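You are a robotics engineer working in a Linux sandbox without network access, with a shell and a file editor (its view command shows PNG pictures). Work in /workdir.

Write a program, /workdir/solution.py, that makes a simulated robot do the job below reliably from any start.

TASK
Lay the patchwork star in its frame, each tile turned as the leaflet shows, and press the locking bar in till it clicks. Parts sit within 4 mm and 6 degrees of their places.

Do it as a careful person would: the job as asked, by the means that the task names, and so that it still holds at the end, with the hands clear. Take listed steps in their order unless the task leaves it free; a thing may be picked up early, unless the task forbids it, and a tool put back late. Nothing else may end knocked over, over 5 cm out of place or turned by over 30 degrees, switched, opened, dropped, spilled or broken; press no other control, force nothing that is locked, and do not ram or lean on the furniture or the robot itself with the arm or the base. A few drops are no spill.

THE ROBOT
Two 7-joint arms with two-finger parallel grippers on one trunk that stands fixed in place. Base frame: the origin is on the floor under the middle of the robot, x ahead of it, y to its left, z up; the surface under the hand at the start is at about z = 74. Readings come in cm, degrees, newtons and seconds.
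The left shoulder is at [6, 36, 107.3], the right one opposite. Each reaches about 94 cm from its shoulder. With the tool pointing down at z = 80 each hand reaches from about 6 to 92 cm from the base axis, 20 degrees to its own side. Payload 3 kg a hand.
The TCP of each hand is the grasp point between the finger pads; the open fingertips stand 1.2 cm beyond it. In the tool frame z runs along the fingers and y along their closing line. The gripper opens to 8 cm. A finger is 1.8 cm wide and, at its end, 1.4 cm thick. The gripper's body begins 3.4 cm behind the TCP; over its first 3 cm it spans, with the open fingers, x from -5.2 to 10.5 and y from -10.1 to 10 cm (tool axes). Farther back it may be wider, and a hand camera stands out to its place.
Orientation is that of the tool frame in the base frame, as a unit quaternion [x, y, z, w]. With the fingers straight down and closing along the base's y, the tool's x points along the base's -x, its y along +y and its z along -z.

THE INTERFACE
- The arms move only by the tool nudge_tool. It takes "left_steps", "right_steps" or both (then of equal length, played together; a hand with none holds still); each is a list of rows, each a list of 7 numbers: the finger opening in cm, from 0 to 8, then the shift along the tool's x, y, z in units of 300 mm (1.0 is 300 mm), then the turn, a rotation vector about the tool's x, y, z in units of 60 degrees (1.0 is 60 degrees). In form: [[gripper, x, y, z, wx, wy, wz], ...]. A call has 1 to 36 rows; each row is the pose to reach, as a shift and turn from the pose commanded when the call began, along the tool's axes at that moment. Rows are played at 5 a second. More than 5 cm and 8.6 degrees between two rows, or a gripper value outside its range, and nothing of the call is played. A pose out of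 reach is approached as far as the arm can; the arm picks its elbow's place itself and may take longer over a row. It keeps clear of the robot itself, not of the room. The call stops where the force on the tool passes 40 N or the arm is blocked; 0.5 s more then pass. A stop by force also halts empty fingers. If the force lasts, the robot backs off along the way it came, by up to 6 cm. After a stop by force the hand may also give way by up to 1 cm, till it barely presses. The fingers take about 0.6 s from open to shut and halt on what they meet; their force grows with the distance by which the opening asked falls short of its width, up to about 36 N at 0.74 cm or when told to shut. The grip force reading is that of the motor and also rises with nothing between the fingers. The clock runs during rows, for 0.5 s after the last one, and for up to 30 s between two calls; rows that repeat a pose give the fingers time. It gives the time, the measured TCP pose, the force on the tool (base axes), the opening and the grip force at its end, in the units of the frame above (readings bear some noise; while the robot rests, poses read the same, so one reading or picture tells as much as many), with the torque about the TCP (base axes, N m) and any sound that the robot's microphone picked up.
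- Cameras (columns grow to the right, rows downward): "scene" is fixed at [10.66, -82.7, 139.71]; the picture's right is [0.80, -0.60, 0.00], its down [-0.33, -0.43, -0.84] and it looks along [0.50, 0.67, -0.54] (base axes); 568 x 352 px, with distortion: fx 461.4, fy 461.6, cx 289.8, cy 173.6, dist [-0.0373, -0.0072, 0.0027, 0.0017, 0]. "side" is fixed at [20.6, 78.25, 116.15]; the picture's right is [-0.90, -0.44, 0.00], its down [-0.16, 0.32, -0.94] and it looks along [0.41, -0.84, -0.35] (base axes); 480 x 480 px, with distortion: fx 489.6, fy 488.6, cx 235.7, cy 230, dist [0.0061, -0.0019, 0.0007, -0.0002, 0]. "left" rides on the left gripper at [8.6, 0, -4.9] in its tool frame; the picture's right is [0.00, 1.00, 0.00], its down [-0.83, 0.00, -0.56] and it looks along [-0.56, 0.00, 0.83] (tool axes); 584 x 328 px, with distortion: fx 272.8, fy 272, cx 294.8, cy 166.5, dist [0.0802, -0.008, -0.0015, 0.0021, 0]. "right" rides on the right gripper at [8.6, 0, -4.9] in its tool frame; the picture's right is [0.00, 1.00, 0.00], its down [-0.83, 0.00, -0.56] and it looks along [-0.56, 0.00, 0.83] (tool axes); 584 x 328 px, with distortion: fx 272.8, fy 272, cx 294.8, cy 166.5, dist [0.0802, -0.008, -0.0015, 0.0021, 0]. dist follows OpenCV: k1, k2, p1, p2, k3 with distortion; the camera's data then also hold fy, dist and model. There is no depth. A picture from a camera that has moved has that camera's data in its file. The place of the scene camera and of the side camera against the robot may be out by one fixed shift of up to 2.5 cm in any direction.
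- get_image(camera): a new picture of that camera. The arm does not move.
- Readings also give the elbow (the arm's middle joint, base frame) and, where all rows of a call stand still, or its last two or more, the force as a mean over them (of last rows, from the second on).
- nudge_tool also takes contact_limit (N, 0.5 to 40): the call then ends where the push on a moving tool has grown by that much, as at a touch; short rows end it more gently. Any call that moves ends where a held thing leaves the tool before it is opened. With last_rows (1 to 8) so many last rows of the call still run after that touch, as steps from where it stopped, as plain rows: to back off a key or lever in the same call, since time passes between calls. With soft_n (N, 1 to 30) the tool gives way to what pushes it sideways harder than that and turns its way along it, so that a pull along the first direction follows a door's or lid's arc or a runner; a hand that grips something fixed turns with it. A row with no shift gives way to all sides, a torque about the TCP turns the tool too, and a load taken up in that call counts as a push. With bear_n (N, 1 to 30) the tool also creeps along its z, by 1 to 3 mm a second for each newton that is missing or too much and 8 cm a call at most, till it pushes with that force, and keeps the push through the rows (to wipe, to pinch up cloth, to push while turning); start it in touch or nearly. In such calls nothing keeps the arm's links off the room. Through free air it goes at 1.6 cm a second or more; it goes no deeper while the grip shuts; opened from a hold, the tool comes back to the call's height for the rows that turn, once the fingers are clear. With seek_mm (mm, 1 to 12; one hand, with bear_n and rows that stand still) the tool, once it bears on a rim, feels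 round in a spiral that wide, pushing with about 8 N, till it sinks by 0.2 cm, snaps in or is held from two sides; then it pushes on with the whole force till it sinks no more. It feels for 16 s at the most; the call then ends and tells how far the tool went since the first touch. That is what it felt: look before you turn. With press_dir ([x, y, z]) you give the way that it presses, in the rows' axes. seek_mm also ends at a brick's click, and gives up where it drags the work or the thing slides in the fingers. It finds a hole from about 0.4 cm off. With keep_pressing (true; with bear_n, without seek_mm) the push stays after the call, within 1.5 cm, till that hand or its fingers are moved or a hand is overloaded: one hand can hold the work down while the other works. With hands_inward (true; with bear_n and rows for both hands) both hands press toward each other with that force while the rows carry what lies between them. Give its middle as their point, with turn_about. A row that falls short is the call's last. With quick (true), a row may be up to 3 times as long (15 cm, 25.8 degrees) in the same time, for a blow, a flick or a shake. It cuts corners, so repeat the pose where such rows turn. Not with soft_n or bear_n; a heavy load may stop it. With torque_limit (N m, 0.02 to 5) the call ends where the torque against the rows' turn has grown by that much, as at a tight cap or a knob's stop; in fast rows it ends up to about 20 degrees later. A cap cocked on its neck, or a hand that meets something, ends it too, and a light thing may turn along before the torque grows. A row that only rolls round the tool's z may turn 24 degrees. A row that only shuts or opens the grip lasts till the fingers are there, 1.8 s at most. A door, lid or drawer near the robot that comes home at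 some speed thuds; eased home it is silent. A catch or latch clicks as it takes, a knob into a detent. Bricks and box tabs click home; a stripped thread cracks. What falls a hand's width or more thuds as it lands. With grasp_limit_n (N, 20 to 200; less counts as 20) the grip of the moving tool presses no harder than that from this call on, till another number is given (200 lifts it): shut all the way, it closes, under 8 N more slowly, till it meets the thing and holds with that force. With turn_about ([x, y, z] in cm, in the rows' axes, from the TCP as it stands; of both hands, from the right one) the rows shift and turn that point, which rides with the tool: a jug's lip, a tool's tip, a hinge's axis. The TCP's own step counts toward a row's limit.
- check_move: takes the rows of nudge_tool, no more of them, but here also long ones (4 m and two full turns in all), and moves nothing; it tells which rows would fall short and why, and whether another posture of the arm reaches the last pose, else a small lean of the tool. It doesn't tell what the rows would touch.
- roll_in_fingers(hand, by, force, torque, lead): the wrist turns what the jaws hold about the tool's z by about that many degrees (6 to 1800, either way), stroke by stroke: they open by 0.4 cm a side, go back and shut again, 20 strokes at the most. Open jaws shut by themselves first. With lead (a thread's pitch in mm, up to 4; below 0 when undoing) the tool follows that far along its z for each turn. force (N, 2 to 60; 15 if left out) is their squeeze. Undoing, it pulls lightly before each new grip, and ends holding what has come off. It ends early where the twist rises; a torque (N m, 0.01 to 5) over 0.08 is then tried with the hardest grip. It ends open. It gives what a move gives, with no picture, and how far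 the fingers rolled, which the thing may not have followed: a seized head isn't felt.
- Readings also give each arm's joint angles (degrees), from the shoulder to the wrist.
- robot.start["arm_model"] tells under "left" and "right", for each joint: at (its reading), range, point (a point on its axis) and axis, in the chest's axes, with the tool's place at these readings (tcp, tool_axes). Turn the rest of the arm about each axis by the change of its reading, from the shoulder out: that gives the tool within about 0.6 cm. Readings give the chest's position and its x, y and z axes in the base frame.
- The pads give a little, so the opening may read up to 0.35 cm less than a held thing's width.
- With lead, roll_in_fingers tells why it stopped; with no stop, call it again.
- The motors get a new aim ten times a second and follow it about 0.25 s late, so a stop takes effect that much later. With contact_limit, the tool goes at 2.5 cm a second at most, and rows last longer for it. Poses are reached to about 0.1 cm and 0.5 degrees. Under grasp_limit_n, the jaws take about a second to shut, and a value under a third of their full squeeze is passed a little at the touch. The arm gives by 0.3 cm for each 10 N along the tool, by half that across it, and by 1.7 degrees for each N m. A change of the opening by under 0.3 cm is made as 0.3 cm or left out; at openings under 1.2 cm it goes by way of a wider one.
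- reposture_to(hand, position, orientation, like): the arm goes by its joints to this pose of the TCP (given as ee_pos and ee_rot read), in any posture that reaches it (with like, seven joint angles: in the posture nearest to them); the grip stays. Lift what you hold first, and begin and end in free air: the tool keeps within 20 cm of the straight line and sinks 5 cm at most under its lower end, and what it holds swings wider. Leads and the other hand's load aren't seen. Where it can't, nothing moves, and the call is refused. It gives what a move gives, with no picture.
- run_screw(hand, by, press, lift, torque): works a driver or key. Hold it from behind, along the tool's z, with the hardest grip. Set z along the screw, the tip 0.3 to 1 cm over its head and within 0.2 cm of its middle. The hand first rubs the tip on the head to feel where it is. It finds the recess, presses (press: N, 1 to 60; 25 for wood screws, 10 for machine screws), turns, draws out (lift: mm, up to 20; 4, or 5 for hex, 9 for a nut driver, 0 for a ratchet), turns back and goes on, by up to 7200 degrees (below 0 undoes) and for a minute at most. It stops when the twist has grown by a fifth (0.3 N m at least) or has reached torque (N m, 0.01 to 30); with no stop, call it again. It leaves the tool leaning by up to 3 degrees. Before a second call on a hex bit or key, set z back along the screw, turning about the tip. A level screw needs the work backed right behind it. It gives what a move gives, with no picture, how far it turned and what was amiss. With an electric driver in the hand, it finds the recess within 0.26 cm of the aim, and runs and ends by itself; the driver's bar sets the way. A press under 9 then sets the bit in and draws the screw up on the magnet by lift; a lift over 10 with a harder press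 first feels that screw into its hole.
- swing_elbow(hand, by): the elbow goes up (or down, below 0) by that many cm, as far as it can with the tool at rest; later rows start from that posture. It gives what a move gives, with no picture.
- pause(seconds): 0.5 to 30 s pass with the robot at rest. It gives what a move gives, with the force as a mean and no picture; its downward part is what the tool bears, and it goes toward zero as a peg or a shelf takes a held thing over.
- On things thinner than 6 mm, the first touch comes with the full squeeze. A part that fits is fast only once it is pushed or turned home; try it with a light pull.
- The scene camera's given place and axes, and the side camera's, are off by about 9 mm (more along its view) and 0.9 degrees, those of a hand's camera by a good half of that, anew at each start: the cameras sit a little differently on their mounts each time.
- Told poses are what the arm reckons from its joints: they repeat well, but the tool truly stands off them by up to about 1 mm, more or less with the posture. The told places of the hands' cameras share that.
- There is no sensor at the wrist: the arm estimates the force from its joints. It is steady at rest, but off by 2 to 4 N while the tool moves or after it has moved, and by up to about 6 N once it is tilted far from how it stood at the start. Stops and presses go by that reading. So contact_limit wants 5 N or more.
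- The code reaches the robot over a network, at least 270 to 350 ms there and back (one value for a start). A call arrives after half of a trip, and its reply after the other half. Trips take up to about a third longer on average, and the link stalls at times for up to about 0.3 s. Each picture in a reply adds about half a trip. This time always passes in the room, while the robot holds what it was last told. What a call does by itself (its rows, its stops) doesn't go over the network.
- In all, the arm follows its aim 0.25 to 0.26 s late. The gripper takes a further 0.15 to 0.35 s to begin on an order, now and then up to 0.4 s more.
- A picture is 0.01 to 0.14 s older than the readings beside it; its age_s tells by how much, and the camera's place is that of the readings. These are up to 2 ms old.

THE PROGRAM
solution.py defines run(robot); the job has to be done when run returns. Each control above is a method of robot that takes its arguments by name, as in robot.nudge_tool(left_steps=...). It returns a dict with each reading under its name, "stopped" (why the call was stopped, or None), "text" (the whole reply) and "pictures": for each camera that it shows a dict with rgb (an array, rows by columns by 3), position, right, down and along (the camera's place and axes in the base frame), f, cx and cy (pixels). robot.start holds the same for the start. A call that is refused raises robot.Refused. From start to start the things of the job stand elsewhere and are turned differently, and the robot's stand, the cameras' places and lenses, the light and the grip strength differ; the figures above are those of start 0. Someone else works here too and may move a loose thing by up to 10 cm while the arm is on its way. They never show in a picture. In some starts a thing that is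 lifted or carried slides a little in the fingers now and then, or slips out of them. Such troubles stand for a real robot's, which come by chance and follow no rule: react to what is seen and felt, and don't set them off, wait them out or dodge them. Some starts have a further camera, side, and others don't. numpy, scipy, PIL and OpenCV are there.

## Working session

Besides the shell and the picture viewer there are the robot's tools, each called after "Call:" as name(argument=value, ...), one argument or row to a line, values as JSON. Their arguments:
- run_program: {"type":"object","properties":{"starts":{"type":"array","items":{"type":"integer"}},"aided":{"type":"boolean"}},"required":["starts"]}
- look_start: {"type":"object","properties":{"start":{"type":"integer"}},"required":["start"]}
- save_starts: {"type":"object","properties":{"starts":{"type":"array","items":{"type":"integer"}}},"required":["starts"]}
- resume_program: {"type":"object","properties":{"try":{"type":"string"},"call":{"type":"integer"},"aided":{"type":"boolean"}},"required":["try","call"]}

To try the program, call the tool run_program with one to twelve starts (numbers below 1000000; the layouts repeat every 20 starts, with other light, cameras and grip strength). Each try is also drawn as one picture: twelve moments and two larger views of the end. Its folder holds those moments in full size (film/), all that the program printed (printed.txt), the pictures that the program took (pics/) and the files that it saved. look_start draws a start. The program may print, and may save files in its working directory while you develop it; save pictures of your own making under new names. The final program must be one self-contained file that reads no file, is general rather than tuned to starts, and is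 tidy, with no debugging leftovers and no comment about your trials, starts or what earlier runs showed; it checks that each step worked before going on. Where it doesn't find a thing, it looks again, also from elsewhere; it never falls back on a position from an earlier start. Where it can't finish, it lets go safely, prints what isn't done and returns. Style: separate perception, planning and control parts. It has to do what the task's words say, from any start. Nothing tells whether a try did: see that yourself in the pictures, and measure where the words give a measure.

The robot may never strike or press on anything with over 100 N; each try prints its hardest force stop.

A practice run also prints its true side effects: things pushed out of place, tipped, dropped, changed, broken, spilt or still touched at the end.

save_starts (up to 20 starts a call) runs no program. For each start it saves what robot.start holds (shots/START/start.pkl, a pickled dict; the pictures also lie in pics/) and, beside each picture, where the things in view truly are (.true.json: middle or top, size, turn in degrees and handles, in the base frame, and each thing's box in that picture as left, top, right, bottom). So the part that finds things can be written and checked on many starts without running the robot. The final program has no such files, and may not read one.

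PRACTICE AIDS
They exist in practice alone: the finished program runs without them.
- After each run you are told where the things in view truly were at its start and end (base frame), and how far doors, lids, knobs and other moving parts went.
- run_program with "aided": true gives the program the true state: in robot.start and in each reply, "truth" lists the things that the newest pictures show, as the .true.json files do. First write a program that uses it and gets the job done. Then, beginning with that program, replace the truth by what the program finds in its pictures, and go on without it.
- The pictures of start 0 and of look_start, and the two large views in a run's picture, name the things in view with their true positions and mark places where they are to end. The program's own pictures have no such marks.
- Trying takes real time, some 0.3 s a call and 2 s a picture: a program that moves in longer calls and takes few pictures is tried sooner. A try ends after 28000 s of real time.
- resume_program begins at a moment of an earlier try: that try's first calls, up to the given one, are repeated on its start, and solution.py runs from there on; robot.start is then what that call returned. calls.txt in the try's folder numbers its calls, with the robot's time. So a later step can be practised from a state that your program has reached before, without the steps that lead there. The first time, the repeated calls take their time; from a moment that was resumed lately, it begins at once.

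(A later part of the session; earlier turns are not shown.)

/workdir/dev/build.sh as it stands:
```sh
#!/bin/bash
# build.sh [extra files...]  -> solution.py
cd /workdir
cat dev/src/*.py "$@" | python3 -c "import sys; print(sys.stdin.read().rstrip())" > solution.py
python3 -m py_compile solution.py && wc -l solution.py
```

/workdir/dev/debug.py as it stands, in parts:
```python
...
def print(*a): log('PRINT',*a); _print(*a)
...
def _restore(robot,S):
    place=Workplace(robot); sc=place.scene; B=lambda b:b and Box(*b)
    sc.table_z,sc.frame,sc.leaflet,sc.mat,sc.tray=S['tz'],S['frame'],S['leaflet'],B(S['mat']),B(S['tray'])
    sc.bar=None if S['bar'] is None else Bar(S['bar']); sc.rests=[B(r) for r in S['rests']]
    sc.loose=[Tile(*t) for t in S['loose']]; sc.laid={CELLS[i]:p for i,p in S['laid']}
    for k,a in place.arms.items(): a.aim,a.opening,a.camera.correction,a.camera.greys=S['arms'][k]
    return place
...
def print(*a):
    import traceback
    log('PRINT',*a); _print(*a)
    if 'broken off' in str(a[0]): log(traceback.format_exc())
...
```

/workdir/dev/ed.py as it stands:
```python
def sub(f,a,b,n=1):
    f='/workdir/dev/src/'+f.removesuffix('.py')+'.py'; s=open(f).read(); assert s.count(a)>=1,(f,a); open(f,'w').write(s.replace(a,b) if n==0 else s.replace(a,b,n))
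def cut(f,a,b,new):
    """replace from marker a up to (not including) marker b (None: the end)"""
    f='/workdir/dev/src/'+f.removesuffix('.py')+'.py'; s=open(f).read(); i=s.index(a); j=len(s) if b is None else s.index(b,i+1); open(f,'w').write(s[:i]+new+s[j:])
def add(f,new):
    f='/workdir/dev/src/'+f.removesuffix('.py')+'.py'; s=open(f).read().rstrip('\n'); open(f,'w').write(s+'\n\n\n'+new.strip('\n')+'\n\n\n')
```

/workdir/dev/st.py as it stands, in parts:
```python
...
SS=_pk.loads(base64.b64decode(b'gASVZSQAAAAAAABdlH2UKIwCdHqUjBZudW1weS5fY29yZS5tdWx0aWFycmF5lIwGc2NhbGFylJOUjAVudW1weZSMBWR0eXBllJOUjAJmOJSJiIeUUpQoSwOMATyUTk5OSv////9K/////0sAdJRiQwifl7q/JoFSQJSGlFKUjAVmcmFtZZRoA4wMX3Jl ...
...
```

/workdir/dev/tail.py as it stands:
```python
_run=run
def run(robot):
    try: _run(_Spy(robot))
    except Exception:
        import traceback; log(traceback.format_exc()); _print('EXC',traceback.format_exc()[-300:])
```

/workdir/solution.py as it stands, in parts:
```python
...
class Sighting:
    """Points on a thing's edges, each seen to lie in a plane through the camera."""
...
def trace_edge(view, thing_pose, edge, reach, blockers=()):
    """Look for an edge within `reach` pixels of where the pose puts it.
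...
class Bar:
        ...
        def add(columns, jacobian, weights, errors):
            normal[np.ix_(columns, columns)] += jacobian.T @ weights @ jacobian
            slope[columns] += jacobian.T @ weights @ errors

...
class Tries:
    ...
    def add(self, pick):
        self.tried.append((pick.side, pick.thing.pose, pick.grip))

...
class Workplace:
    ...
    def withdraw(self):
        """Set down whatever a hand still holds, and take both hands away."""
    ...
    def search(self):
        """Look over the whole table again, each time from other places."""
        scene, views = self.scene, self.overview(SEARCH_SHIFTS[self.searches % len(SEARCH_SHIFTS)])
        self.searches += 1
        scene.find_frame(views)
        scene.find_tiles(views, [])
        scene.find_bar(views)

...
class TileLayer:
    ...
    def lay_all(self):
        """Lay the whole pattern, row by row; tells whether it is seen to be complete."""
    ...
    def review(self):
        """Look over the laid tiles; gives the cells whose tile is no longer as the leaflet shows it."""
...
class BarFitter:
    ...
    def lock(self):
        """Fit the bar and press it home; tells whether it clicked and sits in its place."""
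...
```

```bash
cd /workdir; cat dev/mkstate.py dev/x12.py; ls dev/x*.py; head -5 runs/024_start74/calls.txt; sed -n 1,200p dev/src/10_geometry.py
```

```text
import pickle,sys,base64
SS=[]
for a in sys.argv[1:]:
    run,call=a.split(':'); f=open('/workdir/runs/%s/states.pk'%run,'rb'); S=None
    while True:
        try: n,w,s=pickle.load(f)
        except EOFError: break
        if n==int(call): S=s
    SS.append(S)
open('/workdir/dev/st.py','w').write('''import base64
SS=_pk.loads(base64.b64decode(%r))
def _which(robot):
    return int(np.argmin([sum(np.linalg.norm(np.array(robot.start[k+'_ee_pos'])-S['arms'][k][0][:3,3]) for k in OUTWARD) for S in SS]))
'''%base64.b64encode(pickle.dumps(SS)))
MOST_TILE_MOVES=36
def run(robot):
    S=SS[0]; place=_restore(robot,S); sc=place.scene
    layer=TileLayer(place)
    print(layer.lay_all()); place.withdraw()
dev/x10.py
dev/x11.py
dev/x12.py
dev/x6.py
dev/x7.py
dev/x8.py
dev/x9.py
dev/xbase.py
1 0.2 s check_move
2 2.6 s nudge_tool
3 3.0 s check_move
4 4.6 s nudge_tool
5 4.9 s get_image
"""Lay the patchwork star in its frame and press the locking bar in.

Lengths are in cm and angles in degrees unless noted. A pose is a 4x4 matrix
that takes a thing's own axes to the robot's base frame.
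"""
import contextlib
import copy
import itertools
import math
from dataclasses import dataclass, field

import cv2
import numpy as np
from scipy.spatial.transform import Rotation

# =============================================================================
# Geometry
# =============================================================================
X, Y, Z = np.eye(3)


def unit(v):
    return v / np.maximum(np.linalg.norm(v, axis=-1, keepdims=True), 1e-12)


def rotation(axis, degrees):
    return cv2.Rodrigues(np.asarray(axis, float) * math.radians(degrees))[0]


def pose(position=(0, 0, 0), axes=np.eye(3)):
    matrix = np.eye(4)
    matrix[:3, :3], matrix[:3, 3] = axes, position
    return matrix


def shift(x=0.0, y=0.0, z=0.0):
    return pose((x, y, z))


def turn(axis, degrees):
    return pose(axes=rotation(axis, degrees))


def inverse(p):
    return pose(-p[:3, :3].T @ p[:3, 3], p[:3, :3].T)


def apply(p, points):
    return np.asarray(points, float) @ p[:3, :3].T + p[:3, 3]


def turn_between(a, b):
    """Rotation vector (degrees, in the axes of a) that takes pose a to pose b."""
    return Rotation.from_matrix(a[:3, :3].T @ b[:3, :3]).as_rotvec(degrees=True)


def separation(a, b):
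    """Distance and angle between two poses."""
    return np.linalg.norm(a[:3, 3] - b[:3, 3]), np.linalg.norm(turn_between(a, b))


def is_near(a, b, distance, angle=180.0):
    apart, turned = separation(a, b)
    return apart < distance and turned <= angle


def blend(a, b, share):
    position = a[:3, 3] + share * (b[:3, 3] - a[:3, 3])
    return pose(position, a[:3, :3] @ rotation(turn_between(a, b), share))


def wrap(degrees, period=360.0):
    return (degrees + period / 2) % period - period / 2


def bearing(direction):
    return math.degrees(math.atan2(direction[1], direction[0]))


def yaw_of(p):
    return math.degrees(math.atan2(p[1, 0] - p[0, 1], p[0, 0] + p[1, 1]))


def tilt_of(p):
    return math.degrees(math.acos(np.clip(p[2, 2], -1, 1)))


def level_pose(position, yaw):
    return pose(position, rotation(Z, yaw))


def tool_down(position, yaw=0.0, lean=0.0):
    """Tool pose with the fingers down. At yaw 0 the camera is on the robot's
    side; a positive lean raises the camera, so that it looks more steeply."""
    return pose(position, rotation(Z, yaw) @ rotation(Y, 180 + lean))


CUBE_CORNERS = np.array(list(itertools.product((-1.0, 1.0), repeat=3)))


@dataclass
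class Box:
    pose: np.ndarray
    half: np.ndarray

    @staticmethod
    def spanning(xs, ys, zs):
        low, high = np.sort([xs, ys, zs], axis=1).T
        return Box(pose((low + high) / 2), (high - low) / 2)

    def moved(self, by):
        return Box(by @ self.pose, self.half)

    def grown(self, margin):
        return Box(self.pose, self.half + margin)

    def corners(self):
        return apply(self.pose, CUBE_CORNERS * self.half)

    def holds(self, points):
        return (abs(apply(inverse(self.pose), points)) < self.half).all(-1)

    def blocks(self, eye, points):
        """Which lines of sight from the eye to the points pass through the box."""
        into = inverse(self.pose)
        start = apply(into, eye)
        way = apply(into, points) - start
        way = np.where(np.abs(way) < 1e-9, 1e-9, way)
        a, b = (-self.half - start) / way, (self.half - start) / way
        enter, leave = np.minimum(a, b).max(-1), np.maximum(a, b).min(-1)
        return (enter < leave) & (enter < 1) & (leave > 0)


class Solids:
    """Several boxes, stacked for quick distance tests."""

    def __init__(self, boxes):
        self.poses = np.array([box.pose for box in boxes])
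        self.halves = np.array([box.half for box in boxes])

    def gap(self, other, at):
        """The least distance to other solids when these stand at a pose (by separating axes)."""
        poses = at @ self.poses
        ways = other.poses[None, :, :3, 3] - poses[:, None, :3, 3]
        local = np.abs(np.einsum("nmk,mkj->nmj", ways, other.poses[:, :3, :3]))
        rough = (local - other.halves).max(-1) - np.linalg.norm(self.halves, axis=1)[:, None]
        i, j = np.nonzero(rough < 3.0)
        if not len(i):
            return 3.0
        a, b = poses[i, :3, :3], other.poses[j, :3, :3]
        rows_a, rows_b = a.transpose(0, 2, 1), b.transpose(0, 2, 1)
        crossed = np.cross(rows_a[:, :, None], rows_b[:, None]).reshape(-1, 9, 3)
        axes = unit(np.concatenate([rows_a, rows_b, crossed + 1e-6 * Z], axis=1))
        gaps = (np.abs(axes @ ways[i, j, :, None]) - np.abs(axes @ a) @ self.halves[i, :, None]
                - np.abs(axes @ b) @ other.halves[j, :, None])
        return min(float(gaps.max(1).min()), 3.0)
```

```bash
cd /workdir; cat dev/src/30_views.py
```

```text
# =============================================================================
# Perception: pictures, colours and edge fitting
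# =============================================================================
def ramp(value, low, high):
    return np.clip((value - low) / (high - low), 0.0, 1.0)


def colour_shares(rgb, light):
    """Soft membership of white-balanced colours in the colours of the job."""
    r, g, b = (np.maximum(rgb[..., i], 1.0) for i in range(3))
    green, blue, bright = g / r, b / r, g / light
    hue = (g - b) / np.maximum(r - b, 1.0)
    return {
        "teal": ramp(green, 1.15, 1.45) * ramp(b / g, 0.6, 0.75),
        "magenta": ramp(green, 0.58, 0.45) * ramp(b / g, 0.95, 1.2) * ramp(r / light, 0.9, 1.3),
        "yellow": ramp(b / g, 0.50, 0.38) * ramp(green, 0.62, 0.70) * ramp(bright, 1.0, 1.4),
        "cream": (ramp(blue, 0.62, 0.70) * ramp(green, 1.15, 1.05) * ramp(green, 0.78, 0.85)
                  * ramp(bright, 1.45, 2.0)),
        "paper": ramp(blue, 0.68, 0.76) * ramp(green, 1.15, 1.05) * ramp(bright, 1.2, 1.5),
        "mat": (ramp(blue, 0.80, 0.88) * ramp(blue, 1.35, 1.25) * ramp(abs(g * g / (r * b) - 1), 0.2, 0.12)
                * ramp(bright, 1.75, 1.45)),
        "beech": ramp(blue, 0.72, 0.60) * ramp(green, 0.55, 0.62) * ramp(b / g, 0.38, 0.48),
        "walnut": (ramp(hue, 0.50, 0.42) * ramp(hue, -0.1, 0.05) * ramp(blue, 0.88, 0.78)
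                   * ramp(r / light, 1.9, 1.5)),
    }


class Camera:
    """What is known of one hand camera: its colour cast and its seat on the mount."""

    def __init__(self):
        self.correction = np.eye(4)
        self.greys = []

    def balance(self, rgb):
        """White-balance by the grey mat; also gives the mat's brightness in this light."""
        pixels = rgb[:int(0.75 * len(rgb)):4, ::4].reshape(-1, 3)
        r, g, b = np.maximum(pixels, 1.0).T
        grey = (b / r > 0.9) & (b / r < 1.45) & (abs(g * g / (r * b) - 1) < 0.1) & (g > 35) & (g < 150)
        if grey.mean() > 0.2:
            colour = np.median(pixels[grey], axis=0)
            self.greys.append(colour / colour[1])
        cast = np.median(self.greys, axis=0) if self.greys else np.array([0.97, 1.0, 1.03])
        wood = (b / r < 0.7) & (g / r > 0.62) & (g / r < 0.9)
        samples = np.concatenate([g[grey], g[wood] / 1.65])
        light = np.median(samples) if len(samples) > 200 else 80.0
        return (rgb / cast).astype(np.float32), float(light)


class View:
    """An undistorted picture of a hand camera, with the place it was taken from."""

    def __init__(self, picture, camera, gap):
        self.camera = camera
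        axes = np.column_stack([picture[k] for k in ("right", "down", "along")])
        self.told = pose(picture["position"], Rotation.from_matrix(axes).as_matrix())
        self.focal = np.array([picture["f"], picture.get("fy", picture["f"])], float)
        self.centre = np.array([picture["cx"], picture["cy"]], float)
        raw = np.asarray(picture["rgb"], np.float32)
        self.size = raw.shape[1::-1]
        lens = np.eye(3)
        lens[[0, 1], [0, 1]], lens[:2, 2] = self.focal, self.centre
        distortion = np.asarray(picture.get("dist", np.zeros(5)), float)
        us, vs = cv2.initUndistortRectifyMap(lens, distortion, None, lens, self.size, cv2.CV_32FC1)
        balanced, self.light = camera.balance(raw)
        straight = cv2.remap(balanced, us, vs, cv2.INTER_CUBIC, borderMode=cv2.BORDER_REPLICATE)
        self.rgb = cv2.GaussianBlur(straight, (0, 0), 0.7)
        self.inside = ((us > 1) & (us < self.size[0] - 2) & (vs > 1) & (vs < self.size[1] - 2)).astype(np.uint8)
        self.free = self.inside.copy()
        for box in finger_boxes(gap):
            self.hide(box.moved(self.tool), 0.25)

    @property
    def pose(self):
        return self.told @ self.camera.correction

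    @property
    def eye(self):
        return self.pose[:3, 3]

    @property
    def tool(self):
        return self.told @ inverse(CAMERA_MOUNT)

    def project(self, points):
        local = apply(inverse(self.pose), points)
        return self.centre + self.focal * local[..., :2] / np.maximum(local[..., 2:], 0.05)

    def rays(self, pixels):
        """Directions of pixels in the camera's axes."""
        flat = (pixels - self.centre) / self.focal
        return unit(np.concatenate([flat, np.ones_like(flat[..., :1])], axis=-1))

    def hide(self, box, margin):
        corners = np.clip(self.project(box.grown(margin).corners()), -9e3, 9e3)
        cv2.fillConvexPoly(self.free, cv2.convexHull(corners.astype(np.int32)), 0)

    def unmasked(self):
        """The same view with the fingers left in, for a look at what they hold."""
        view = copy.copy(self)
        view.free = self.inside
        return view

    def sample(self, pixels, image=None, method=cv2.INTER_LINEAR):
        image = self.rgb if image is None else image
        grid = np.clip(pixels, -9e3, 9e3).astype(np.float32).reshape(-1, pixels.shape[-2], 2)
        return cv2.remap(image, grid, None, method).reshape(pixels.shape[:-1] + image.shape[2:])

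    def shows(self, points, blockers=()):
        """Which of the points lie in the picture, behind neither fingers nor blockers."""
        seen = self.sample(self.project(points), self.free, cv2.INTER_NEAREST) > 0
        for box in blockers:
            seen &= ~box.blocks(self.eye, points)
        return seen

    def colours_at(self, points, shade=1.0):
        return colour_shares(self.sample(self.project(points)), self.light * shade)

    def shade_at(self, point):
        """The share of the light that may be left at a point, the hand being so near."""
        return 0.5 + 0.5 * ramp(np.linalg.norm(point - self.tool[:3, 3]), 6.0, 18.0)

    def pixels_per_cm(self, point):
        return self.focal[0] / np.linalg.norm(point - self.eye)


@dataclass
class Sighting:
    """Points on a thing's edges, each seen to lie in a plane through the camera."""
    view: View
    points: np.ndarray
    normals: np.ndarray
    edge_ids: np.ndarray
    tried: int

    def errors(self, thing_pose):
        """Each point's miss in pixels, and how it changes with the poses of thing and camera."""
        camera = self.view.pose
        placed = apply(thing_pose, self.points)
        local = apply(inverse(camera), placed)
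        normals = self.normals * (self.view.focal[0] / np.linalg.norm(local, axis=1))[:, None]
        in_base = normals @ camera[:3, :3].T
        by_thing = np.hstack([in_base, np.cross(placed - thing_pose[:3, 3], in_base)])
        by_camera = -np.hstack([normals, np.cross(local, normals)])
        return (normals * local).sum(1), by_thing, by_camera


@dataclass
class Edge:
    """A straight edge of a thing. `inward` points into the face that `likeness` rates."""
    start: np.ndarray
    end: np.ndarray
    inward: np.ndarray
    likeness: object


def like_colour(colour):
    scale = 0.12 * np.linalg.norm(colour) + 6.0
    return lambda rgb: scale / (scale + np.linalg.norm(rgb - colour, axis=-1))


def like_share(view, colour):
    return lambda rgb: colour_shares(rgb, view.light)[colour]


def like_face(view, p, points, blockers=()):
    """Likeness to the colour that the view shows at these points of a thing."""
    placed = apply(p, points)
    seen = view.shows(placed, blockers)
    if seen.sum() < 3:
        return None
    return like_colour(np.median(view.sample(view.project(placed[seen])), axis=0))


def box_edges(half, eye):
    """A box's edges as seen from the eye: (start, end, inward, face normal, on the outline)."""
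    axes = np.eye(3)
    for run in range(3):
        i, j = (k for k in range(3) if k != run)
        for si, sj in itertools.product((-1, 1), repeat=2):
            middle = si * half[i] * axes[i] + sj * half[j] * axes[j]
            normals = (si * axes[i], sj * axes[j])
            facing = [unit(eye - middle) @ n for n in normals]
            front = int(np.argmax(facing))
            if facing[front] > 0.1:
                yield (middle - half[run] * axes[run], middle + half[run] * axes[run],
                       -normals[1 - front], normals[front], facing[1 - front] < 0.03)


PROFILE_STEP = 0.5
EDGE_PIECES, PIECE_SAMPLES = 4, 7


def trace_edge(view, thing_pose, edge, reach, blockers=()):
    """Look for an edge within `reach` pixels of where the pose puts it.

    Gives how many pieces of it were in sight, and for each piece that was
    found the point on the thing and the plane in which the camera sees it.
    """
    shares = np.linspace(0.1, 0.9, EDGE_PIECES * PIECE_SAMPLES)
    own = edge.start + shares[:, None] * (edge.end - edge.start)
    points = apply(thing_pose, own)
    pixels = view.project(points)
    seen = view.shows(points, blockers)
    whole = seen.reshape(EDGE_PIECES, -1).all(1)
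    if not whole.any():
        return 0, []
    first, last = np.flatnonzero(seen)[[0, -1]]
    along = unit(pixels[last] - pixels[first])
    outward = np.array([along[1], -along[0]])
    inner = view.project(apply(thing_pose, own[first] + 0.2 * edge.inward))
    if (inner - pixels[first]) @ outward > 0:
        outward = -outward

    span = int((reach + 4.5) / PROFILE_STEP)
    offsets = np.arange(-span, span + 1) * PROFILE_STEP
    grid = pixels[:, None] + offsets[:, None] * outward
    like = edge.likeness(view.sample(grid))
    fall = np.zeros_like(like)
    fall[:, 4:-4] = like[:, :-8] - like[:, 8:]
    fall *= view.sample(grid, view.free, cv2.INTER_NEAREST) * seen[:, None]
    ends = np.arange(9, len(offsets) - 9)
    place = np.clip((np.arange(len(own)) - first) / (last - first), 0, 1)
    lines = ends[:, None, None] * (1 - place) + ends[None, :, None] * place
    scores = fall[np.arange(len(own)), np.rint(lines).astype(int)].sum(-1) / seen.sum()
    best = np.unravel_index(np.argmax(scores), scores.shape)
    if scores[best] < 0.08:
        return whole.sum(), []

    coarse = pixels + ((lines[best] - span) * PROFILE_STEP)[:, None] * outward
    near = np.arange(-8, 9) * PROFILE_STEP
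    profiles = view.sample(coarse[:, None] + near[:, None] * outward)
    profiles = np.median(profiles.reshape(EDGE_PIECES, PIECE_SAMPLES, len(near), 3), axis=1)
    steep = np.linalg.norm(profiles[:, 3:] - profiles[:, :-3], axis=-1)
    direction = view.pose[:3, :3].T @ thing_pose[:3, :3] @ (edge.end - edge.start)
    found = []
    for piece in np.flatnonzero(whole):
        peak = 1 + np.argmax(steep[piece, 1:-1])
        before, top, after = steep[piece, peak - 1:peak + 2]
        if top < 5.0 or top < max(before, after):
            continue
        fraction = 0.5 * (before - after) / min(before - 2 * top + after, -1e-6)
        middle = piece * PIECE_SAMPLES + PIECE_SAMPLES // 2
        pixel = coarse[middle] + (near[0] + (peak + 1.5 + fraction) * PROFILE_STEP) * outward
        found.append((own[middle], unit(np.cross(view.rays(pixel), direction))))
    return whole.sum(), found


def sight(view, thing_pose, edges, reach_cm, blockers=()):
    reach = np.clip(reach_cm * view.pixels_per_cm(thing_pose[:3, 3]), 2.0, 18.0)
    points, normals, ids, tried = [], [], [], 0
    for number, edge in enumerate(edges):
        pieces, found = trace_edge(view, thing_pose, edge, reach, blockers)
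        tried += pieces
        for point, normal in found:
            points.append(point)
            normals.append(normal)
            ids.append(number)
    return Sighting(view, np.reshape(points, (-1, 3)), np.reshape(normals, (-1, 3)),
                    np.array(ids, int), tried)


def stepped(p, step):
    """A pose shifted by step[:3] and turned about its origin by step[3:] (radians)."""
    return pose(p[:3, 3] + step[:3], cv2.Rodrigues(step[3:])[0] @ p[:3, :3])


def offset_from(prior, p):
    return np.concatenate([p[:3, 3] - prior[:3, 3],
                           Rotation.from_matrix(p[:3, :3] @ prior[:3, :3].T).as_rotvec()])


def stiffness(spread):
    """Weights of a prior with these spreads (cm along, degrees about the base axes)."""
    return np.diag(1.0 / np.concatenate([spread[:3], np.radians(spread[3:])]) ** 2)


PIXEL_NOISE = 0.35
FREE = np.array([3.0, 3.0, 1.0, 25.0, 25.0, 40.0])
FLAT = np.array([3.0, 3.0, 0.02, 0.05, 0.05, 40.0])


def robust_weights(errors, width):
    return 1.0 / (1.0 + (errors / width) ** 2) / PIXEL_NOISE ** 2


def solve_pose(start, sightings, prior, weights):
    """The pose that best explains the sightings, held loosely to a prior pose."""
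    p = start
    for width in (6.0, 3.0, 1.5, 1.0, 0.8, 0.8):
        normal, slope = weights.copy(), weights @ offset_from(prior, p)
        for sighting in sightings:
            errors, jacobian, _ = sighting.errors(p)
            weighted = jacobian.T * robust_weights(errors, width)
            normal += weighted @ jacobian
            slope += weighted @ errors
        p = stepped(p, -np.linalg.solve(normal, slope))
    return p


@dataclass
class Fit:
    pose: np.ndarray
    sightings: list

    def misses(self):
        return np.abs(np.concatenate([s.errors(self.pose)[0] for s in self.sightings] + [[]]))

    def tried(self):
        return sum(s.tried for s in self.sightings)

    def hits(self, within=1.2):
        return int((self.misses() < within).sum())

    def support(self, within=1.2):
        """The share of the edges in sight that were found where the pose puts them."""
        return self.hits(within) / max(self.tried(), 1)


def fit_edges(views, start, edges_of, spread, reaches, blockers=()):
    """Fit a thing's pose to its edges, narrowing the search from round to round."""
    weights = stiffness(spread) if np.ndim(spread) == 1 else spread
    p, sightings = start, []
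    for reach in reaches:
        sightings = [sight(view, p, edges_of(view, p), reach, blockers) for view in views]
        p = solve_pose(p, sightings, start, weights)
    return Fit(p, sightings)


class Plan:
    """A level plane of the room as a picture: rows run along x, columns along y."""

    def __init__(self, xs, ys, z, cell):
        self.cell = cell
        gx, gy = np.meshgrid(np.arange(*xs, cell), np.arange(*ys, cell), indexing="ij")
        self.points = np.stack([gx, gy, np.full_like(gx, z)], axis=-1)

    def shares(self, view, blockers=(), steepest=62.0):
        """Colour shares on the plane, and where the view shows it from well above."""
        seen = view.shows(self.points, blockers)
        seen &= unit(view.eye - self.points)[..., 2] > math.cos(math.radians(steepest))
        shares = view.colours_at(self.points)
        return {k: (v * seen).astype(np.float32) for k, v in shares.items()}, seen.astype(np.float32)

    def mosaic(self, views, colour, blockers=(), steepest=62.0):
        """One colour's share on the plane as the mean over views, and where any view shows it."""
        total, count = np.zeros((2,) + self.points.shape[:2], np.float32)
        for view in views:
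            shares, seen = self.shares(view, blockers, steepest)
            total += shares[colour]
            count += seen
        return total / np.maximum(count, 1), (count > 0).astype(np.float32)

    def patches(self, share, narrowest):
        """The pose and half sizes of the rectangle round each patch of a colour, the largest first."""
        kernel = np.ones((2 * int(narrowest / self.cell) + 1,) * 2, np.uint8)
        mask = cv2.morphologyEx((share > 0.5).astype(np.uint8), cv2.MORPH_OPEN, kernel)
        _, labels, stats, _ = cv2.connectedComponentsWithStats(mask)
        for label in 1 + np.argsort(-stats[1:, cv2.CC_STAT_AREA]):
            points = self.points[labels == label]
            middle, size, angle = cv2.minAreaRect(points[:, :2].astype(np.float32))
            yield level_pose((*middle, points[0, 2]), angle), (np.array(size) + self.cell) / 2

    def best_match(self, radius, yaws, scores):
        """The best score and its level pose; `scores` rates all places, given a stencil's axes."""
        best = (0.0, None)
        for yaw in yaws:
            score = scores(*self.stencil_axes(radius, yaw))
            cell = np.unravel_index(np.argmax(score), score.shape)
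            if score[cell] > best[0]:
                best = (score[cell], level_pose(self.points[cell], yaw))
        return best

    def stencil_axes(self, radius, yaw):
        """The coordinates of a square stencil's cells in axes turned by yaw."""
        steps = np.arange(-int(radius / self.cell), int(radius / self.cell) + 1) * self.cell
        gx, gy = np.meshgrid(steps, steps, indexing="ij")
        c, s = math.cos(math.radians(yaw)), math.sin(math.radians(yaw))
        return c * gx + s * gy, c * gy - s * gx


def mean_under(image, stencil):
    kernel = stencil.astype(np.float32) / stencil.sum()
    return cv2.filter2D(image, -1, kernel, borderType=cv2.BORDER_CONSTANT)


def filling(mosaic, stencil, least_seen=0.7):
    """How far a mosaic's colour fills the seen part of a stencil, wherever that is laid."""
    share, seen = mosaic
    return mean_under(share, stencil) / np.maximum(mean_under(seen, stencil), least_seen)
```

```bash
cd /workdir; cat dev/src/34_frame.py dev/src/36_bar.py dev/src/37_calibration.py
```

```text
# =============================================================================
# Perception: frame, leaflet, mat, tray and rests
# =============================================================================
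def frame_lines():
    """The top edges of the walls and the floor's open edge: (start, end, inward)."""
    near, inner, outer, top = FRAME_NEAR, FRAME_INNER, FRAME_OUTER, FRAME_WALL
    lines = [((outer, -outer, top), (outer, outer, top), -X),
             ((inner, -inner, top), (inner, inner, top), X),
             ((near, -inner, 0), (near, 0, 0), X), ((near, 0, 0), (near, inner, 0), X)]
    for side in (-1, 1):
        for a, b in ((near, 0), (0, inner)):
            lines.append(((a, side * outer, top), (b, side * outer, top), -side * Y))
            lines.append(((a, side * inner, top), (b, side * inner, top), side * Y))
        lines.append(((near, side * inner, top), (near, side * outer, top), X))
    return [(np.array(a, float), np.array(b, float), inward) for a, b, inward in lines]


def hole_lines(y):
    """A hole's rim as a ring of short edges."""
    ring = [(HOLE_X, y, 0) + 1.04 * HOLE_RADIUS * rotation(Z, angle) @ X for angle in range(0, 361, 45)]
    return [(a, b, unit((a + b) / 2 - (HOLE_X, y, 0))) for a, b in zip(ring, ring[1:])]


def frame_edges(blockers):
    def edges_of(view, p):
        edges, lines = [], frame_lines()
        for y in (-PEG_X, PEG_X):
            if view.pixels_per_cm(apply(p, (HOLE_X, y, 0))) > 22:
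                lines += hole_lines(y)
        for start, end, inward in lines:
            beside = np.linspace(start, end, 12)[1:-1] + 0.4 * inward
            likeness = like_face(view, p, beside, blockers)
            if likeness:
                edges.append(Edge(start, end, inward, likeness))
        return edges
    return edges_of


def spot_frame(views, xs, ys, floor_z):
    """The frame's rough pose: a square of its size with the mat all round it."""
    plan = Plan(xs, ys, floor_z + FRAME_WALL / 2, 0.35)
    grey, seen = plan.mosaic(views, "mat")

    def scores(a, b):
        beyond = np.maximum(np.maximum(a, abs(b)) - FRAME_OUTER, FRAME_NEAR - a)
        rim, surround = (beyond < 0) & (beyond > -1.3), (beyond > 0.6) & (beyond < 2.0)
        return filling((seen - grey, seen), rim) * filling((grey, seen), surround, 0.9)

    score, p = plan.best_match(17.5, np.arange(-30, 31, 2), scores)
    return p @ shift(z=-FRAME_WALL / 2) if score > 0.52 else None


def fit_frame(views, start, spread=FLAT, reaches=(0.5, 0.25, 0.1), blockers=()):
    return fit_edges(views, start, frame_edges(blockers), spread, reaches, blockers)


def frame_contour(beyond, z):
    """Points along the frame's three walls, so far beyond their outer faces."""
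    side = FRAME_OUTER + beyond
    return np.array([(*point, z) for t in np.linspace(-FRAME_INNER, FRAME_INNER, 20)
                     for point in ((side, t), (t, side), (t, -side))])


def shows_walls(views, p, blockers):
    """Whether the views show wood on the walls of a frame at this pose, and none outside them."""
    walls = apply(p, frame_contour((FRAME_INNER - FRAME_OUTER) / 2, FRAME_WALL))
    outside = apply(p, frame_contour(1.0, -FRAME_BASE))
    blockers = [box.grown(0.3) for box in blockers]
    frame = [box.grown(0.4) for box in frame_boxes(p)]
    found, stray = [1.0], [0.0]
    for view in views:
        shares = view.colours_at(walls)
        found.extend(np.maximum(shares["beech"], shares["walnut"])[view.shows(walls, blockers)])
        stray.extend(view.colours_at(outside)["beech"][view.shows(outside, blockers + frame)])
    return np.mean(found) - np.mean(stray) > 0.65


def find_leaflet(views, xs, ys, table_z):
    """The leaflet's pose, from the foot line of its paper and then its side edges."""
    plan = Plan(xs, ys, table_z + MAT_THICKNESS, 0.5)
    half, paper = LEAFLET_WIDTH / 2, plan.mosaic(views, "paper")

    def scores(a, b):
        before = (a < -0.5) & (a > -2.5) & (abs(b) < half)
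        beside = (a > -0.5) & (a < 2.0) & (abs(b) > half + 0.5) & (abs(b) < half + 6)
        return filling(paper, (a > 0) & (a < 1.5) & (abs(b) < half)) - filling(paper, before | beside, 0.3)

    score, p = plan.best_match(28.0, np.arange(-20, 21, 2), scores)
    if score < 0.3:
        return None

    def edges_of(view, _):
        up = rotation(Y, LEAFLET_LEAN) @ Z
        return [Edge(side * half * Y + low * up, side * half * Y + (low + 7) * up, -side * Y,
                     like_share(view, "paper")) for side in (-1, 1) for low in (1, 8)]

    spread = np.array([0.5, 1.0, 0.02, 0.05, 0.05, 1.5])
    return fit_edges(views, p @ shift(x=0.7, z=-MAT_THICKNESS), edges_of, spread, (1.5, 0.6)).pose


def upright_box(patch, height, margin=0.0):
    """The box of a given height whose top is a patch."""
    return Box(patch[0] @ shift(z=-height / 2), np.append(patch[1] + margin, height / 2))


def find_mat(views, xs, ys, table_z, frame, blockers=()):
    """The largest grey patch, taken to run on under the frame."""
    plan = Plan(xs, ys, table_z + MAT_THICKNESS, 0.25)
    grey, _ = plan.mosaic(views, "mat", blockers, 50.0)
    under_frame = Box(frame, np.array([3.0, FRAME_OUTER + 3.0, 3.0])).holds(plan.points)
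    return upright_box(next(plan.patches(np.maximum(grey, under_frame), 0.6)), MAT_THICKNESS)


def find_tray(views, xs, ys, table_z, blockers=()):
    plan = Plan(xs, ys, table_z + TRAY_HEIGHT / 2, 0.5)
    patch = next(plan.patches(plan.mosaic(views, "magenta", blockers)[0], 2.5), None)
    return patch and upright_box(patch, TRAY_HEIGHT, 1.2).moved(shift(z=TRAY_HEIGHT / 2))


def find_rests(views, mat, known):
    """The small blocks on the mat that are none of the known things: the bar's rests."""
    corners = mat.corners()
    xs, ys, zs = np.stack([corners.min(0), corners.max(0)], axis=1)
    plan = Plan(xs, ys, zs[1] + REST_HEIGHT, 0.2)
    grey, seen = plan.mosaic(views, "mat", [box.grown(0.3) for box in known], 45.0)
    on_mat = mat.grown((-0.6, -0.6, 2.0)).holds(plan.points)
    return [upright_box(patch, REST_HEIGHT, 0.1) for patch in plan.patches((1 - grey) * seen * on_mat, 0.3)
            if 0.45 < patch[1].min() and patch[1].max() < 2.2]


# =============================================================================
# Perception: the locking bar
# =============================================================================
UNSEEN_PEGS = 0.15   # the evidence for pegs on a side that no view shows


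@dataclass(eq=False)
class Bar:
    pose: np.ndarray
    half = BAR_HALF

    def box(self):
        return Box(self.pose, self.half)

    def pegs(self):
        half = np.array([PEG_RADIUS, PEG_RADIUS, PEG_LENGTH / 2])
        return [Box(self.pose @ shift(x, 0, -BAR_HALF[2] - half[2]), half) for x in (-PEG_X, PEG_X)]

    def boxes(self):
        return [self.box()] + self.pegs()


def bar_edges(with_ridges):
    def edges_of(view, p):
        edges = []
        for start, end, inward, _, on_outline in box_edges(BAR_HALF, apply(inverse(p), view.eye)):
            parts = 2 if np.linalg.norm(end - start) > 5 else 1
            stops = np.linspace(start, end, parts + 1)
            for a, b in zip(stops, stops[1:]):
                if on_outline:
                    edges.append(Edge(a, b, inward, like_share(view, "walnut")))
                elif with_ridges:
                    likeness = like_face(view, p, np.linspace(a, b, 9)[1:-1] + 0.35 * inward)
                    if likeness:
                        edges.append(Edge(a, b, inward, likeness))
        return edges
    return edges_of


def spot_bar(views, xs, ys, z, blockers=()):
    """The bar's rough place, taken to lie level: a strip of dark wood of its length."""
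    plan = Plan(xs, ys, z, 0.35)
    wood = plan.mosaic(views, "walnut", blockers)

    def scores(a, b):
        inside = (abs(a) < BAR_HALF[0]) & (abs(b) < 0.8)
        flanks = (abs(a) < BAR_HALF[0]) & (abs(b) > 2.2) & (abs(b) < 3.0)
        tips = (abs(a) > BAR_HALF[0] + 0.7) & (abs(a) < BAR_HALF[0] + 2.5) & (abs(b) < 1.5)
        return filling(wood, inside) - filling(wood, flanks | tips, 0.3)

    score, p = plan.best_match(12.0, np.arange(-90, 90, 3), scores)
    return p if score > 0.45 else None


def peg_points(p):
    """Points on the outer part of each peg's axis."""
    return [apply(p, [(x, 0, -BAR_HALF[2] - PEG_LENGTH * k) for k in (0.5, 0.75, 1.0)]) for x in (-PEG_X, PEG_X)]


def peg_evidence(views, p, blockers=()):
    """How much the spots where the pegs would show differ from the same spots further along the bar."""
    body = [Box(p, BAR_HALF), *blockers]
    contrasts = [UNSEEN_PEGS]
    for view in views:
        for points in peg_points(p):
            trio = np.stack([points + k * 1.1 * p[:3, 0] for k in (0, -1, 1)])
            seen = view.shows(trio, body).all(0)
            if seen.any():
                peg, before, after = np.log(view.sample(view.project(trio[:, seen])) + 8.0)
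                apart = np.minimum(np.linalg.norm(peg - before, axis=1), np.linalg.norm(peg - after, axis=1))
                contrasts.append(min(np.mean(apart - 0.5 * np.linalg.norm(before - after, axis=1)), 0.6))
    return np.mean(contrasts)


def fit_bar(views, start, spread, reaches=(0.3, 0.12), blockers=()):
    return fit_edges(views, start, bar_edges(True), spread, reaches, blockers)


def fit_rough_bar(views, rough, blockers):
    """The bar's fit from a rough place: first its outline, then its roll."""
    along = apply(rough, np.linspace(-X, X, 17) * BAR_HALF)
    views = [view for view in views if view.shows(along + 1.5 * Z, blockers).mean() > 0.5]
    outline = bar_edges(False)
    coarse = fit_edges(views, rough, outline, np.array([1, 1, 1, 8, 8, 8.0]), (1.0, 0.6), blockers).pose
    rolled = [fit_edges(views, coarse @ turn(X, roll), outline, FREE, (0.5, 0.3), blockers).pose
              for roll in range(0, 180, 30)]
    return max((fit_bar(views, p, FREE, (0.3, 0.12), blockers) for p in [rough] + rolled), key=Fit.hits)


def locate_bar(views, starts, blockers=()):
    """The bar's best fit from some rough places, turned with its pegs where they show; None if it is poor."""
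    best = max((fit_rough_bar(views, rough, blockers) for rough in starts), key=Fit.hits, default=None)
    if best is None or best.support() < 0.45 or best.hits() < 20:
        return None
    views = [sighting.view for sighting in best.sightings]
    sides = [best.pose @ turn(X, roll) for roll in (0, 90, 180, 270)]
    likeliest = max(sides, key=lambda p: peg_evidence(views, p, blockers) + 0.01 * p[2, 2])
    return fit_bar(views, likeliest, FREE, blockers=blockers)


def confirms_bar(view, fit):
    """Whether the edges and the dark wood between them bear out the bar."""
    along = apply(fit.pose, np.linspace(-X, X, 35) * BAR_HALF)
    seen = along[view.shows(along)]
    return (len(seen) > 2 and fit.hits() >= 6 and fit.support() > 0.5
            and view.colours_at(seen)["walnut"].mean() > 0.5)


def between_fingers(held):
    """A bar's pose in the tool once the fingers have shut on two of its faces."""
    flush = squared(held, 1 + int(abs(held[1, 2]) > abs(held[1, 1])), Y)
    flush[1, 3] = 0.0
    return flush


def fit_presented_bar(view, expected, holder, gap):
    """The fit of a bar in the other hand, where it can slide along the fingers' pads but not across them."""
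    def fit_within(spread, reaches):
        hand = [box.moved(holder) for box in hand_boxes(gap)]
        return fit_bar([view], expected, in_tool_axes(holder, spread), reaches, hand)

    steady = fit_within((0.3, 0.05, 0.15, 1.0, 1.0, 0.3), (0.5, 0.25, 0.12))
    if steady.support() > 0.75:
        return steady
    slid = fit_within((0.5, 0.05, 0.5, 2.0, 4.0, 0.3), (0.9, 0.5, 0.25, 0.12))
    return slid if slid.hits() > 1.2 * steady.hits() else steady


def measure_held_bar(view, expected):
    """The bar's pose between the fingers, in the tool's axes; only a clear slide changes its depth and pitch."""
    def fit_from(start, depth, pitch):
        weights = in_tool_axes(view.tool, (0.5, 0.1, depth, 0.3, pitch, 0.7))
        return fit_bar([view], view.tool @ start, weights, (0.5, 0.25, 0.1))

    steady = fit_from(expected, 0.03, 0.3)
    slid = max((fit_from(turn(Y, swung) @ expected, 0.15, 2.0) for swung in (0, -6, 6)), key=Fit.hits)
    if slid.hits() > 1.25 * steady.hits() + 2:
        return between_fingers(inverse(view.tool) @ slid.pose)
    return shift(x=(inverse(view.tool) @ steady.pose - expected)[0, 3]) @ expected


# =============================================================================
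# Perception: the cameras' seats, from tiles seen in many views
# =============================================================================
MOUNT_SPREAD = np.array([0.5, 0.5, 0.5, 0.6, 0.6, 0.6])


def gather_tiles(views, xs, ys, top_z, blockers):
    """Each tile that the views show, with all its sightings."""
    seen = [pair for view in views for pair in detect_tiles(view, xs, ys, top_z, blockers)]
    seen.sort(key=lambda pair: np.linalg.norm(pair[1].sightings[0].view.eye - pair[0].pose[:3, 3]))
    sightings = {}
    for tile, fit in seen:
        same = [known for known in sightings if np.linalg.norm((known.pose - tile.pose)[:2, 3]) < 3.3]
        if not same:
            sightings[tile] = fit.sightings
        elif same[0].kind == tile.kind:
            tile.pose = turned_like(tile, same[0].pose)
            if abs(wrap(yaw_of(tile.pose) - yaw_of(same[0].pose))) < 12:
                sightings[same[0]] += fit_tile(fit.sightings[0].view, tile, reaches=(0.15,)).sightings
    return sightings


def adjust_bundle(sightings, cameras, table_z, levels):
    """Fit all tiles, the cameras' seats and the table's height together; gives that height.

    `levels` tells for the tiles that lie flat how high their middles are over the table.
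    """
    tiles = list(sightings)
    priors = [level_pose(tile.pose[:3, 3], yaw_of(tile.pose)) for tile in tiles]
    size = 6 * (len(tiles) + len(cameras)) + 1
    blocks = {thing: np.arange(6 * k, 6 * k + 6) for k, thing in enumerate(tiles + cameras)}
    for width in (20.0, 10.0, 5.0, 3.0, 2.0, 1.5, 1.0, 1.0):
        normal, slope = np.zeros((size, size)), np.zeros(size)

        def add(columns, jacobian, weights, errors):
            normal[np.ix_(columns, columns)] += jacobian.T @ weights @ jacobian
            slope[columns] += jacobian.T @ weights @ errors

        add([-1], np.eye(1), np.eye(1), [table_z - TABLE_Z])
        for camera in cameras:
            add(blocks[camera], np.eye(6), stiffness(MOUNT_SPREAD), offset_from(np.eye(4), camera.correction))
        for tile, prior in zip(tiles, priors):
            prior[2, 3] = table_z + levels.get(tile, MAT_THICKNESS + TILE_HALF[2])
            add(np.append(blocks[tile], -1), np.column_stack([np.eye(6), -np.eye(6)[2]]),
                stiffness(FLAT if tile in levels else FREE), offset_from(prior, tile.pose))
            for sighting in sightings[tile]:
                errors, by_tile, by_camera = sighting.errors(tile.pose)
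                add(np.append(blocks[tile], blocks[sighting.view.camera]), np.hstack([by_tile, by_camera]),
                    np.diag(robust_weights(errors, width)), errors)
        step = -np.linalg.solve(normal, slope)
        table_z += step[-1]
        for tile in tiles:
            tile.pose = stepped(tile.pose, step[blocks[tile]])
        for camera in cameras:
            camera.correction = camera.correction @ stepped(np.eye(4), step[blocks[camera]])
    return table_z


def calibrate(sightings, cameras, table_z):
    """Adjust freely first, then again with the level tiles held to the mat or the table."""
    adjust_bundle(sightings, cameras, table_z, {})
    heights = {tile: tile.pose[2, 3] for tile in sightings if tilt_of(tile.pose) < 3.5}
    if not heights:
        return table_z
    on_mat = np.percentile(list(heights.values()), 65)
    levels = {tile: TILE_HALF[2] + (MAT_THICKNESS if z > on_mat - 0.5 else 0.0)
              for tile, z in heights.items() if min(abs(z - on_mat), abs(z - on_mat + MAT_THICKNESS)) < 0.3}
    return adjust_bundle(sightings, cameras, on_mat - MAT_THICKNESS - TILE_HALF[2], levels)
```

```bash
cd /workdir; python3 dev/mkstate.py 024_start74:484; cat > dev/x13.py <<'E'
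def run(robot):
    S=SS[0]; place=_restore(robot,S); sc=place.scene
    layer=TileLayer(place)
    print(layer.lay_all()); print(BarFitter(place).lock()); print(layer.review()); place.withdraw()
E
dev/build.sh; python3 - <<'E'
import ast,re,collections
s=open('/workdir/solution.py').read(); t=ast.parse(s)
names=collections.Counter(re.findall(r'[A-Za-z_]\w*',s))
defs=set()
for n in ast.walk(t):
    if isinstance(n,(ast.FunctionDef,ast.ClassDef)): defs.add(n.name)
    if isinstance(n,ast.Name) and isinstance(n.ctx,ast.Store): defs.add(n.id)
    if isinstance(n,ast.Attribute) and isinstance(n.ctx,ast.Store): defs.add(n.attr)
    if isinstance(n,ast.alias): defs.add(n.name)
print([d for d in defs if names[d]<2])
for f in ast.walk(t):
    if isinstance(f,ast.FunctionDef):
        loads={n.id for n in ast.walk(f) if isinstance(n,ast.Name) and isinstance(n.ctx,ast.Load)}
        st={n.id for n in ast.walk(f) if isinstance(n,ast.Name) and isinstance(n.ctx,ast.Store)}|{a.arg for a in f.args.args}
        u=[x for x in st-loads if x not in('_','self')]
        if u: print(f.name,u)
print([i for i,l in enumerate(s.split('\n')) if len(l)>120])
print([l for l in s.split('\n') if '#' in l and '====' not in l and re.search(r'start|trial|run |earlier',l.split('#',1)[1])])
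E
dev/build.sh dev/debug.py dev/st.py dev/x13.py dev/tail.py
```

```text
2685 solution.py
['edge_ids', '__str__', 'numpy']
[]
[]
2783 solution.py
```

Call:
resume_program(
  try="024_start74",
  call=484,
)

```text
start 74: the program ran to its end; ended at 1139 s after 164 calls; force stops 0; side effects: none; picture: runs/025_start74/film.png
truly, at the start (base frame, cm): plain tile middle [45.8, 23.9, 75.5], turned -175.0 degrees; star point tile middle [57.9, 29.0, 75.9], turned -15.0 degrees; star point tile middle [78.4, -37.4, 75.6], turned 172.0 degrees; plain tile middle [46.4, -1.5, 75.6], turned 108.0 degrees; star point tile middle [66.3, 17.6, 75.9], turned 171.0 degrees; pinwheel tile middle [50.5, -28.3, 75.9], turned 156.0 degrees; pinwheel tile middle [66.7, 37.1, 75.9], turned 12.0 degrees; star point tile middle [72.7, -18.7, 75.9], turned -23.0 degrees; star point tile middle [74.7, 20.7, 75.9], turned 9.0 degrees; pinwheel tile middle [59.2, 37.0, 75.9], turned -16.0 degrees; pinwheel tile middle [69.1, -27.2, 75.9], turned 92.0 degrees; star point tile middle [61.4, -20.1, 75.9], turned -167.0 degrees; plain tile middle [69.2, -37.0, 75.9], turned 128.0 degrees; star point tile middle [74.2, 29.1, 75.9], turned -107.0 degrees; star point tile middle [75.5, -29.2, 75.9], turned 3.0 degrees; plain tile middle [51.8, -19.7, 75.9], turned 55.0 degrees
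truly, at the end (base frame, cm): plain tile middle [55.7, 2.8, 76.7], turned 90.0 degrees; star point tile middle [64.7, 2.8, 76.7], turned -90.0 degrees; star point tile middle [55.6, -6.0, 76.7], turned -90.0 degrees; plain tile middle [69.1, 2.8, 76.7], turned 0.0 degrees; star point tile middle [69.1, -6.0, 76.7], turned -180.0 degrees; pinwheel tile middle [64.5, -1.6, 76.7], turned 90.0 degrees; pinwheel tile middle [60.2, -6.0, 76.7], turned -91.0 degrees; star point tile middle [55.6, -1.6, 76.7], turned 0.0 degrees; star point tile middle [60.1, -10.4, 76.7], turned 90.0 degrees; pinwheel tile middle [60.1, -1.6, 76.7], turned 179.0 degrees; pinwheel tile middle [64.6, -6.0, 76.7], turned 0.0 degrees; star point tile middle [69.1, -1.6, 76.7], turned 90.0 degrees; plain tile middle [55.6, -10.4, 76.7], turned 90.0 degrees; star point tile middle [64.5, -10.5, 76.7], turned 0.0 degrees; star point tile middle [60.1, 2.8, 76.7], turned -180.0 degrees; plain tile middle [69.1, -10.4, 76.7], turned -90.0 degrees
True
True
[]
```

```bash
cd /workdir; python3 - <<'E'
exec(open('dev/ed.py').read())
sub('30_views','    edge_ids: np.ndarray\n','')
cut('30_views','    points, normals, ids, tried = [], [], [], 0','def stepped','''    points, normals, tried = [], [], 0
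    for edge in edges:
        pieces, found = trace_edge(view, thing_pose, edge, reach, blockers)
        tried += pieces
        for point, normal in found:
            points.append(point)
            normals.append(normal)
    return Sighting(view, np.reshape(points, (-1, 3)), np.reshape(normals, (-1, 3)), tried)


''')
E
grep -n "Sighting(" dev/src/*; dev/build.sh; tail -5 solution.py; ls runs/025_start74
```

```text
dev/src/30_views.py:257:    return Sighting(view, np.reshape(points, (-1, 3)), np.reshape(normals, (-1, 3)), tried)
2682 solution.py
        print(f"The work was broken off: {trouble!r}")
    place.withdraw()
    undone = [f"{cell} is not in its place" for cell in CELLS if cell not in place.scene.laid]
    undone += [] if locked else ["the locking bar has not clicked home"]
    print("Not done: " + "; ".join(undone) + "." if undone else "The star is laid and the bar has clicked home.")
calls.txt
film
film.png
log.txt
pics
pics.pk
printed.txt
solution.py
states.pk
```

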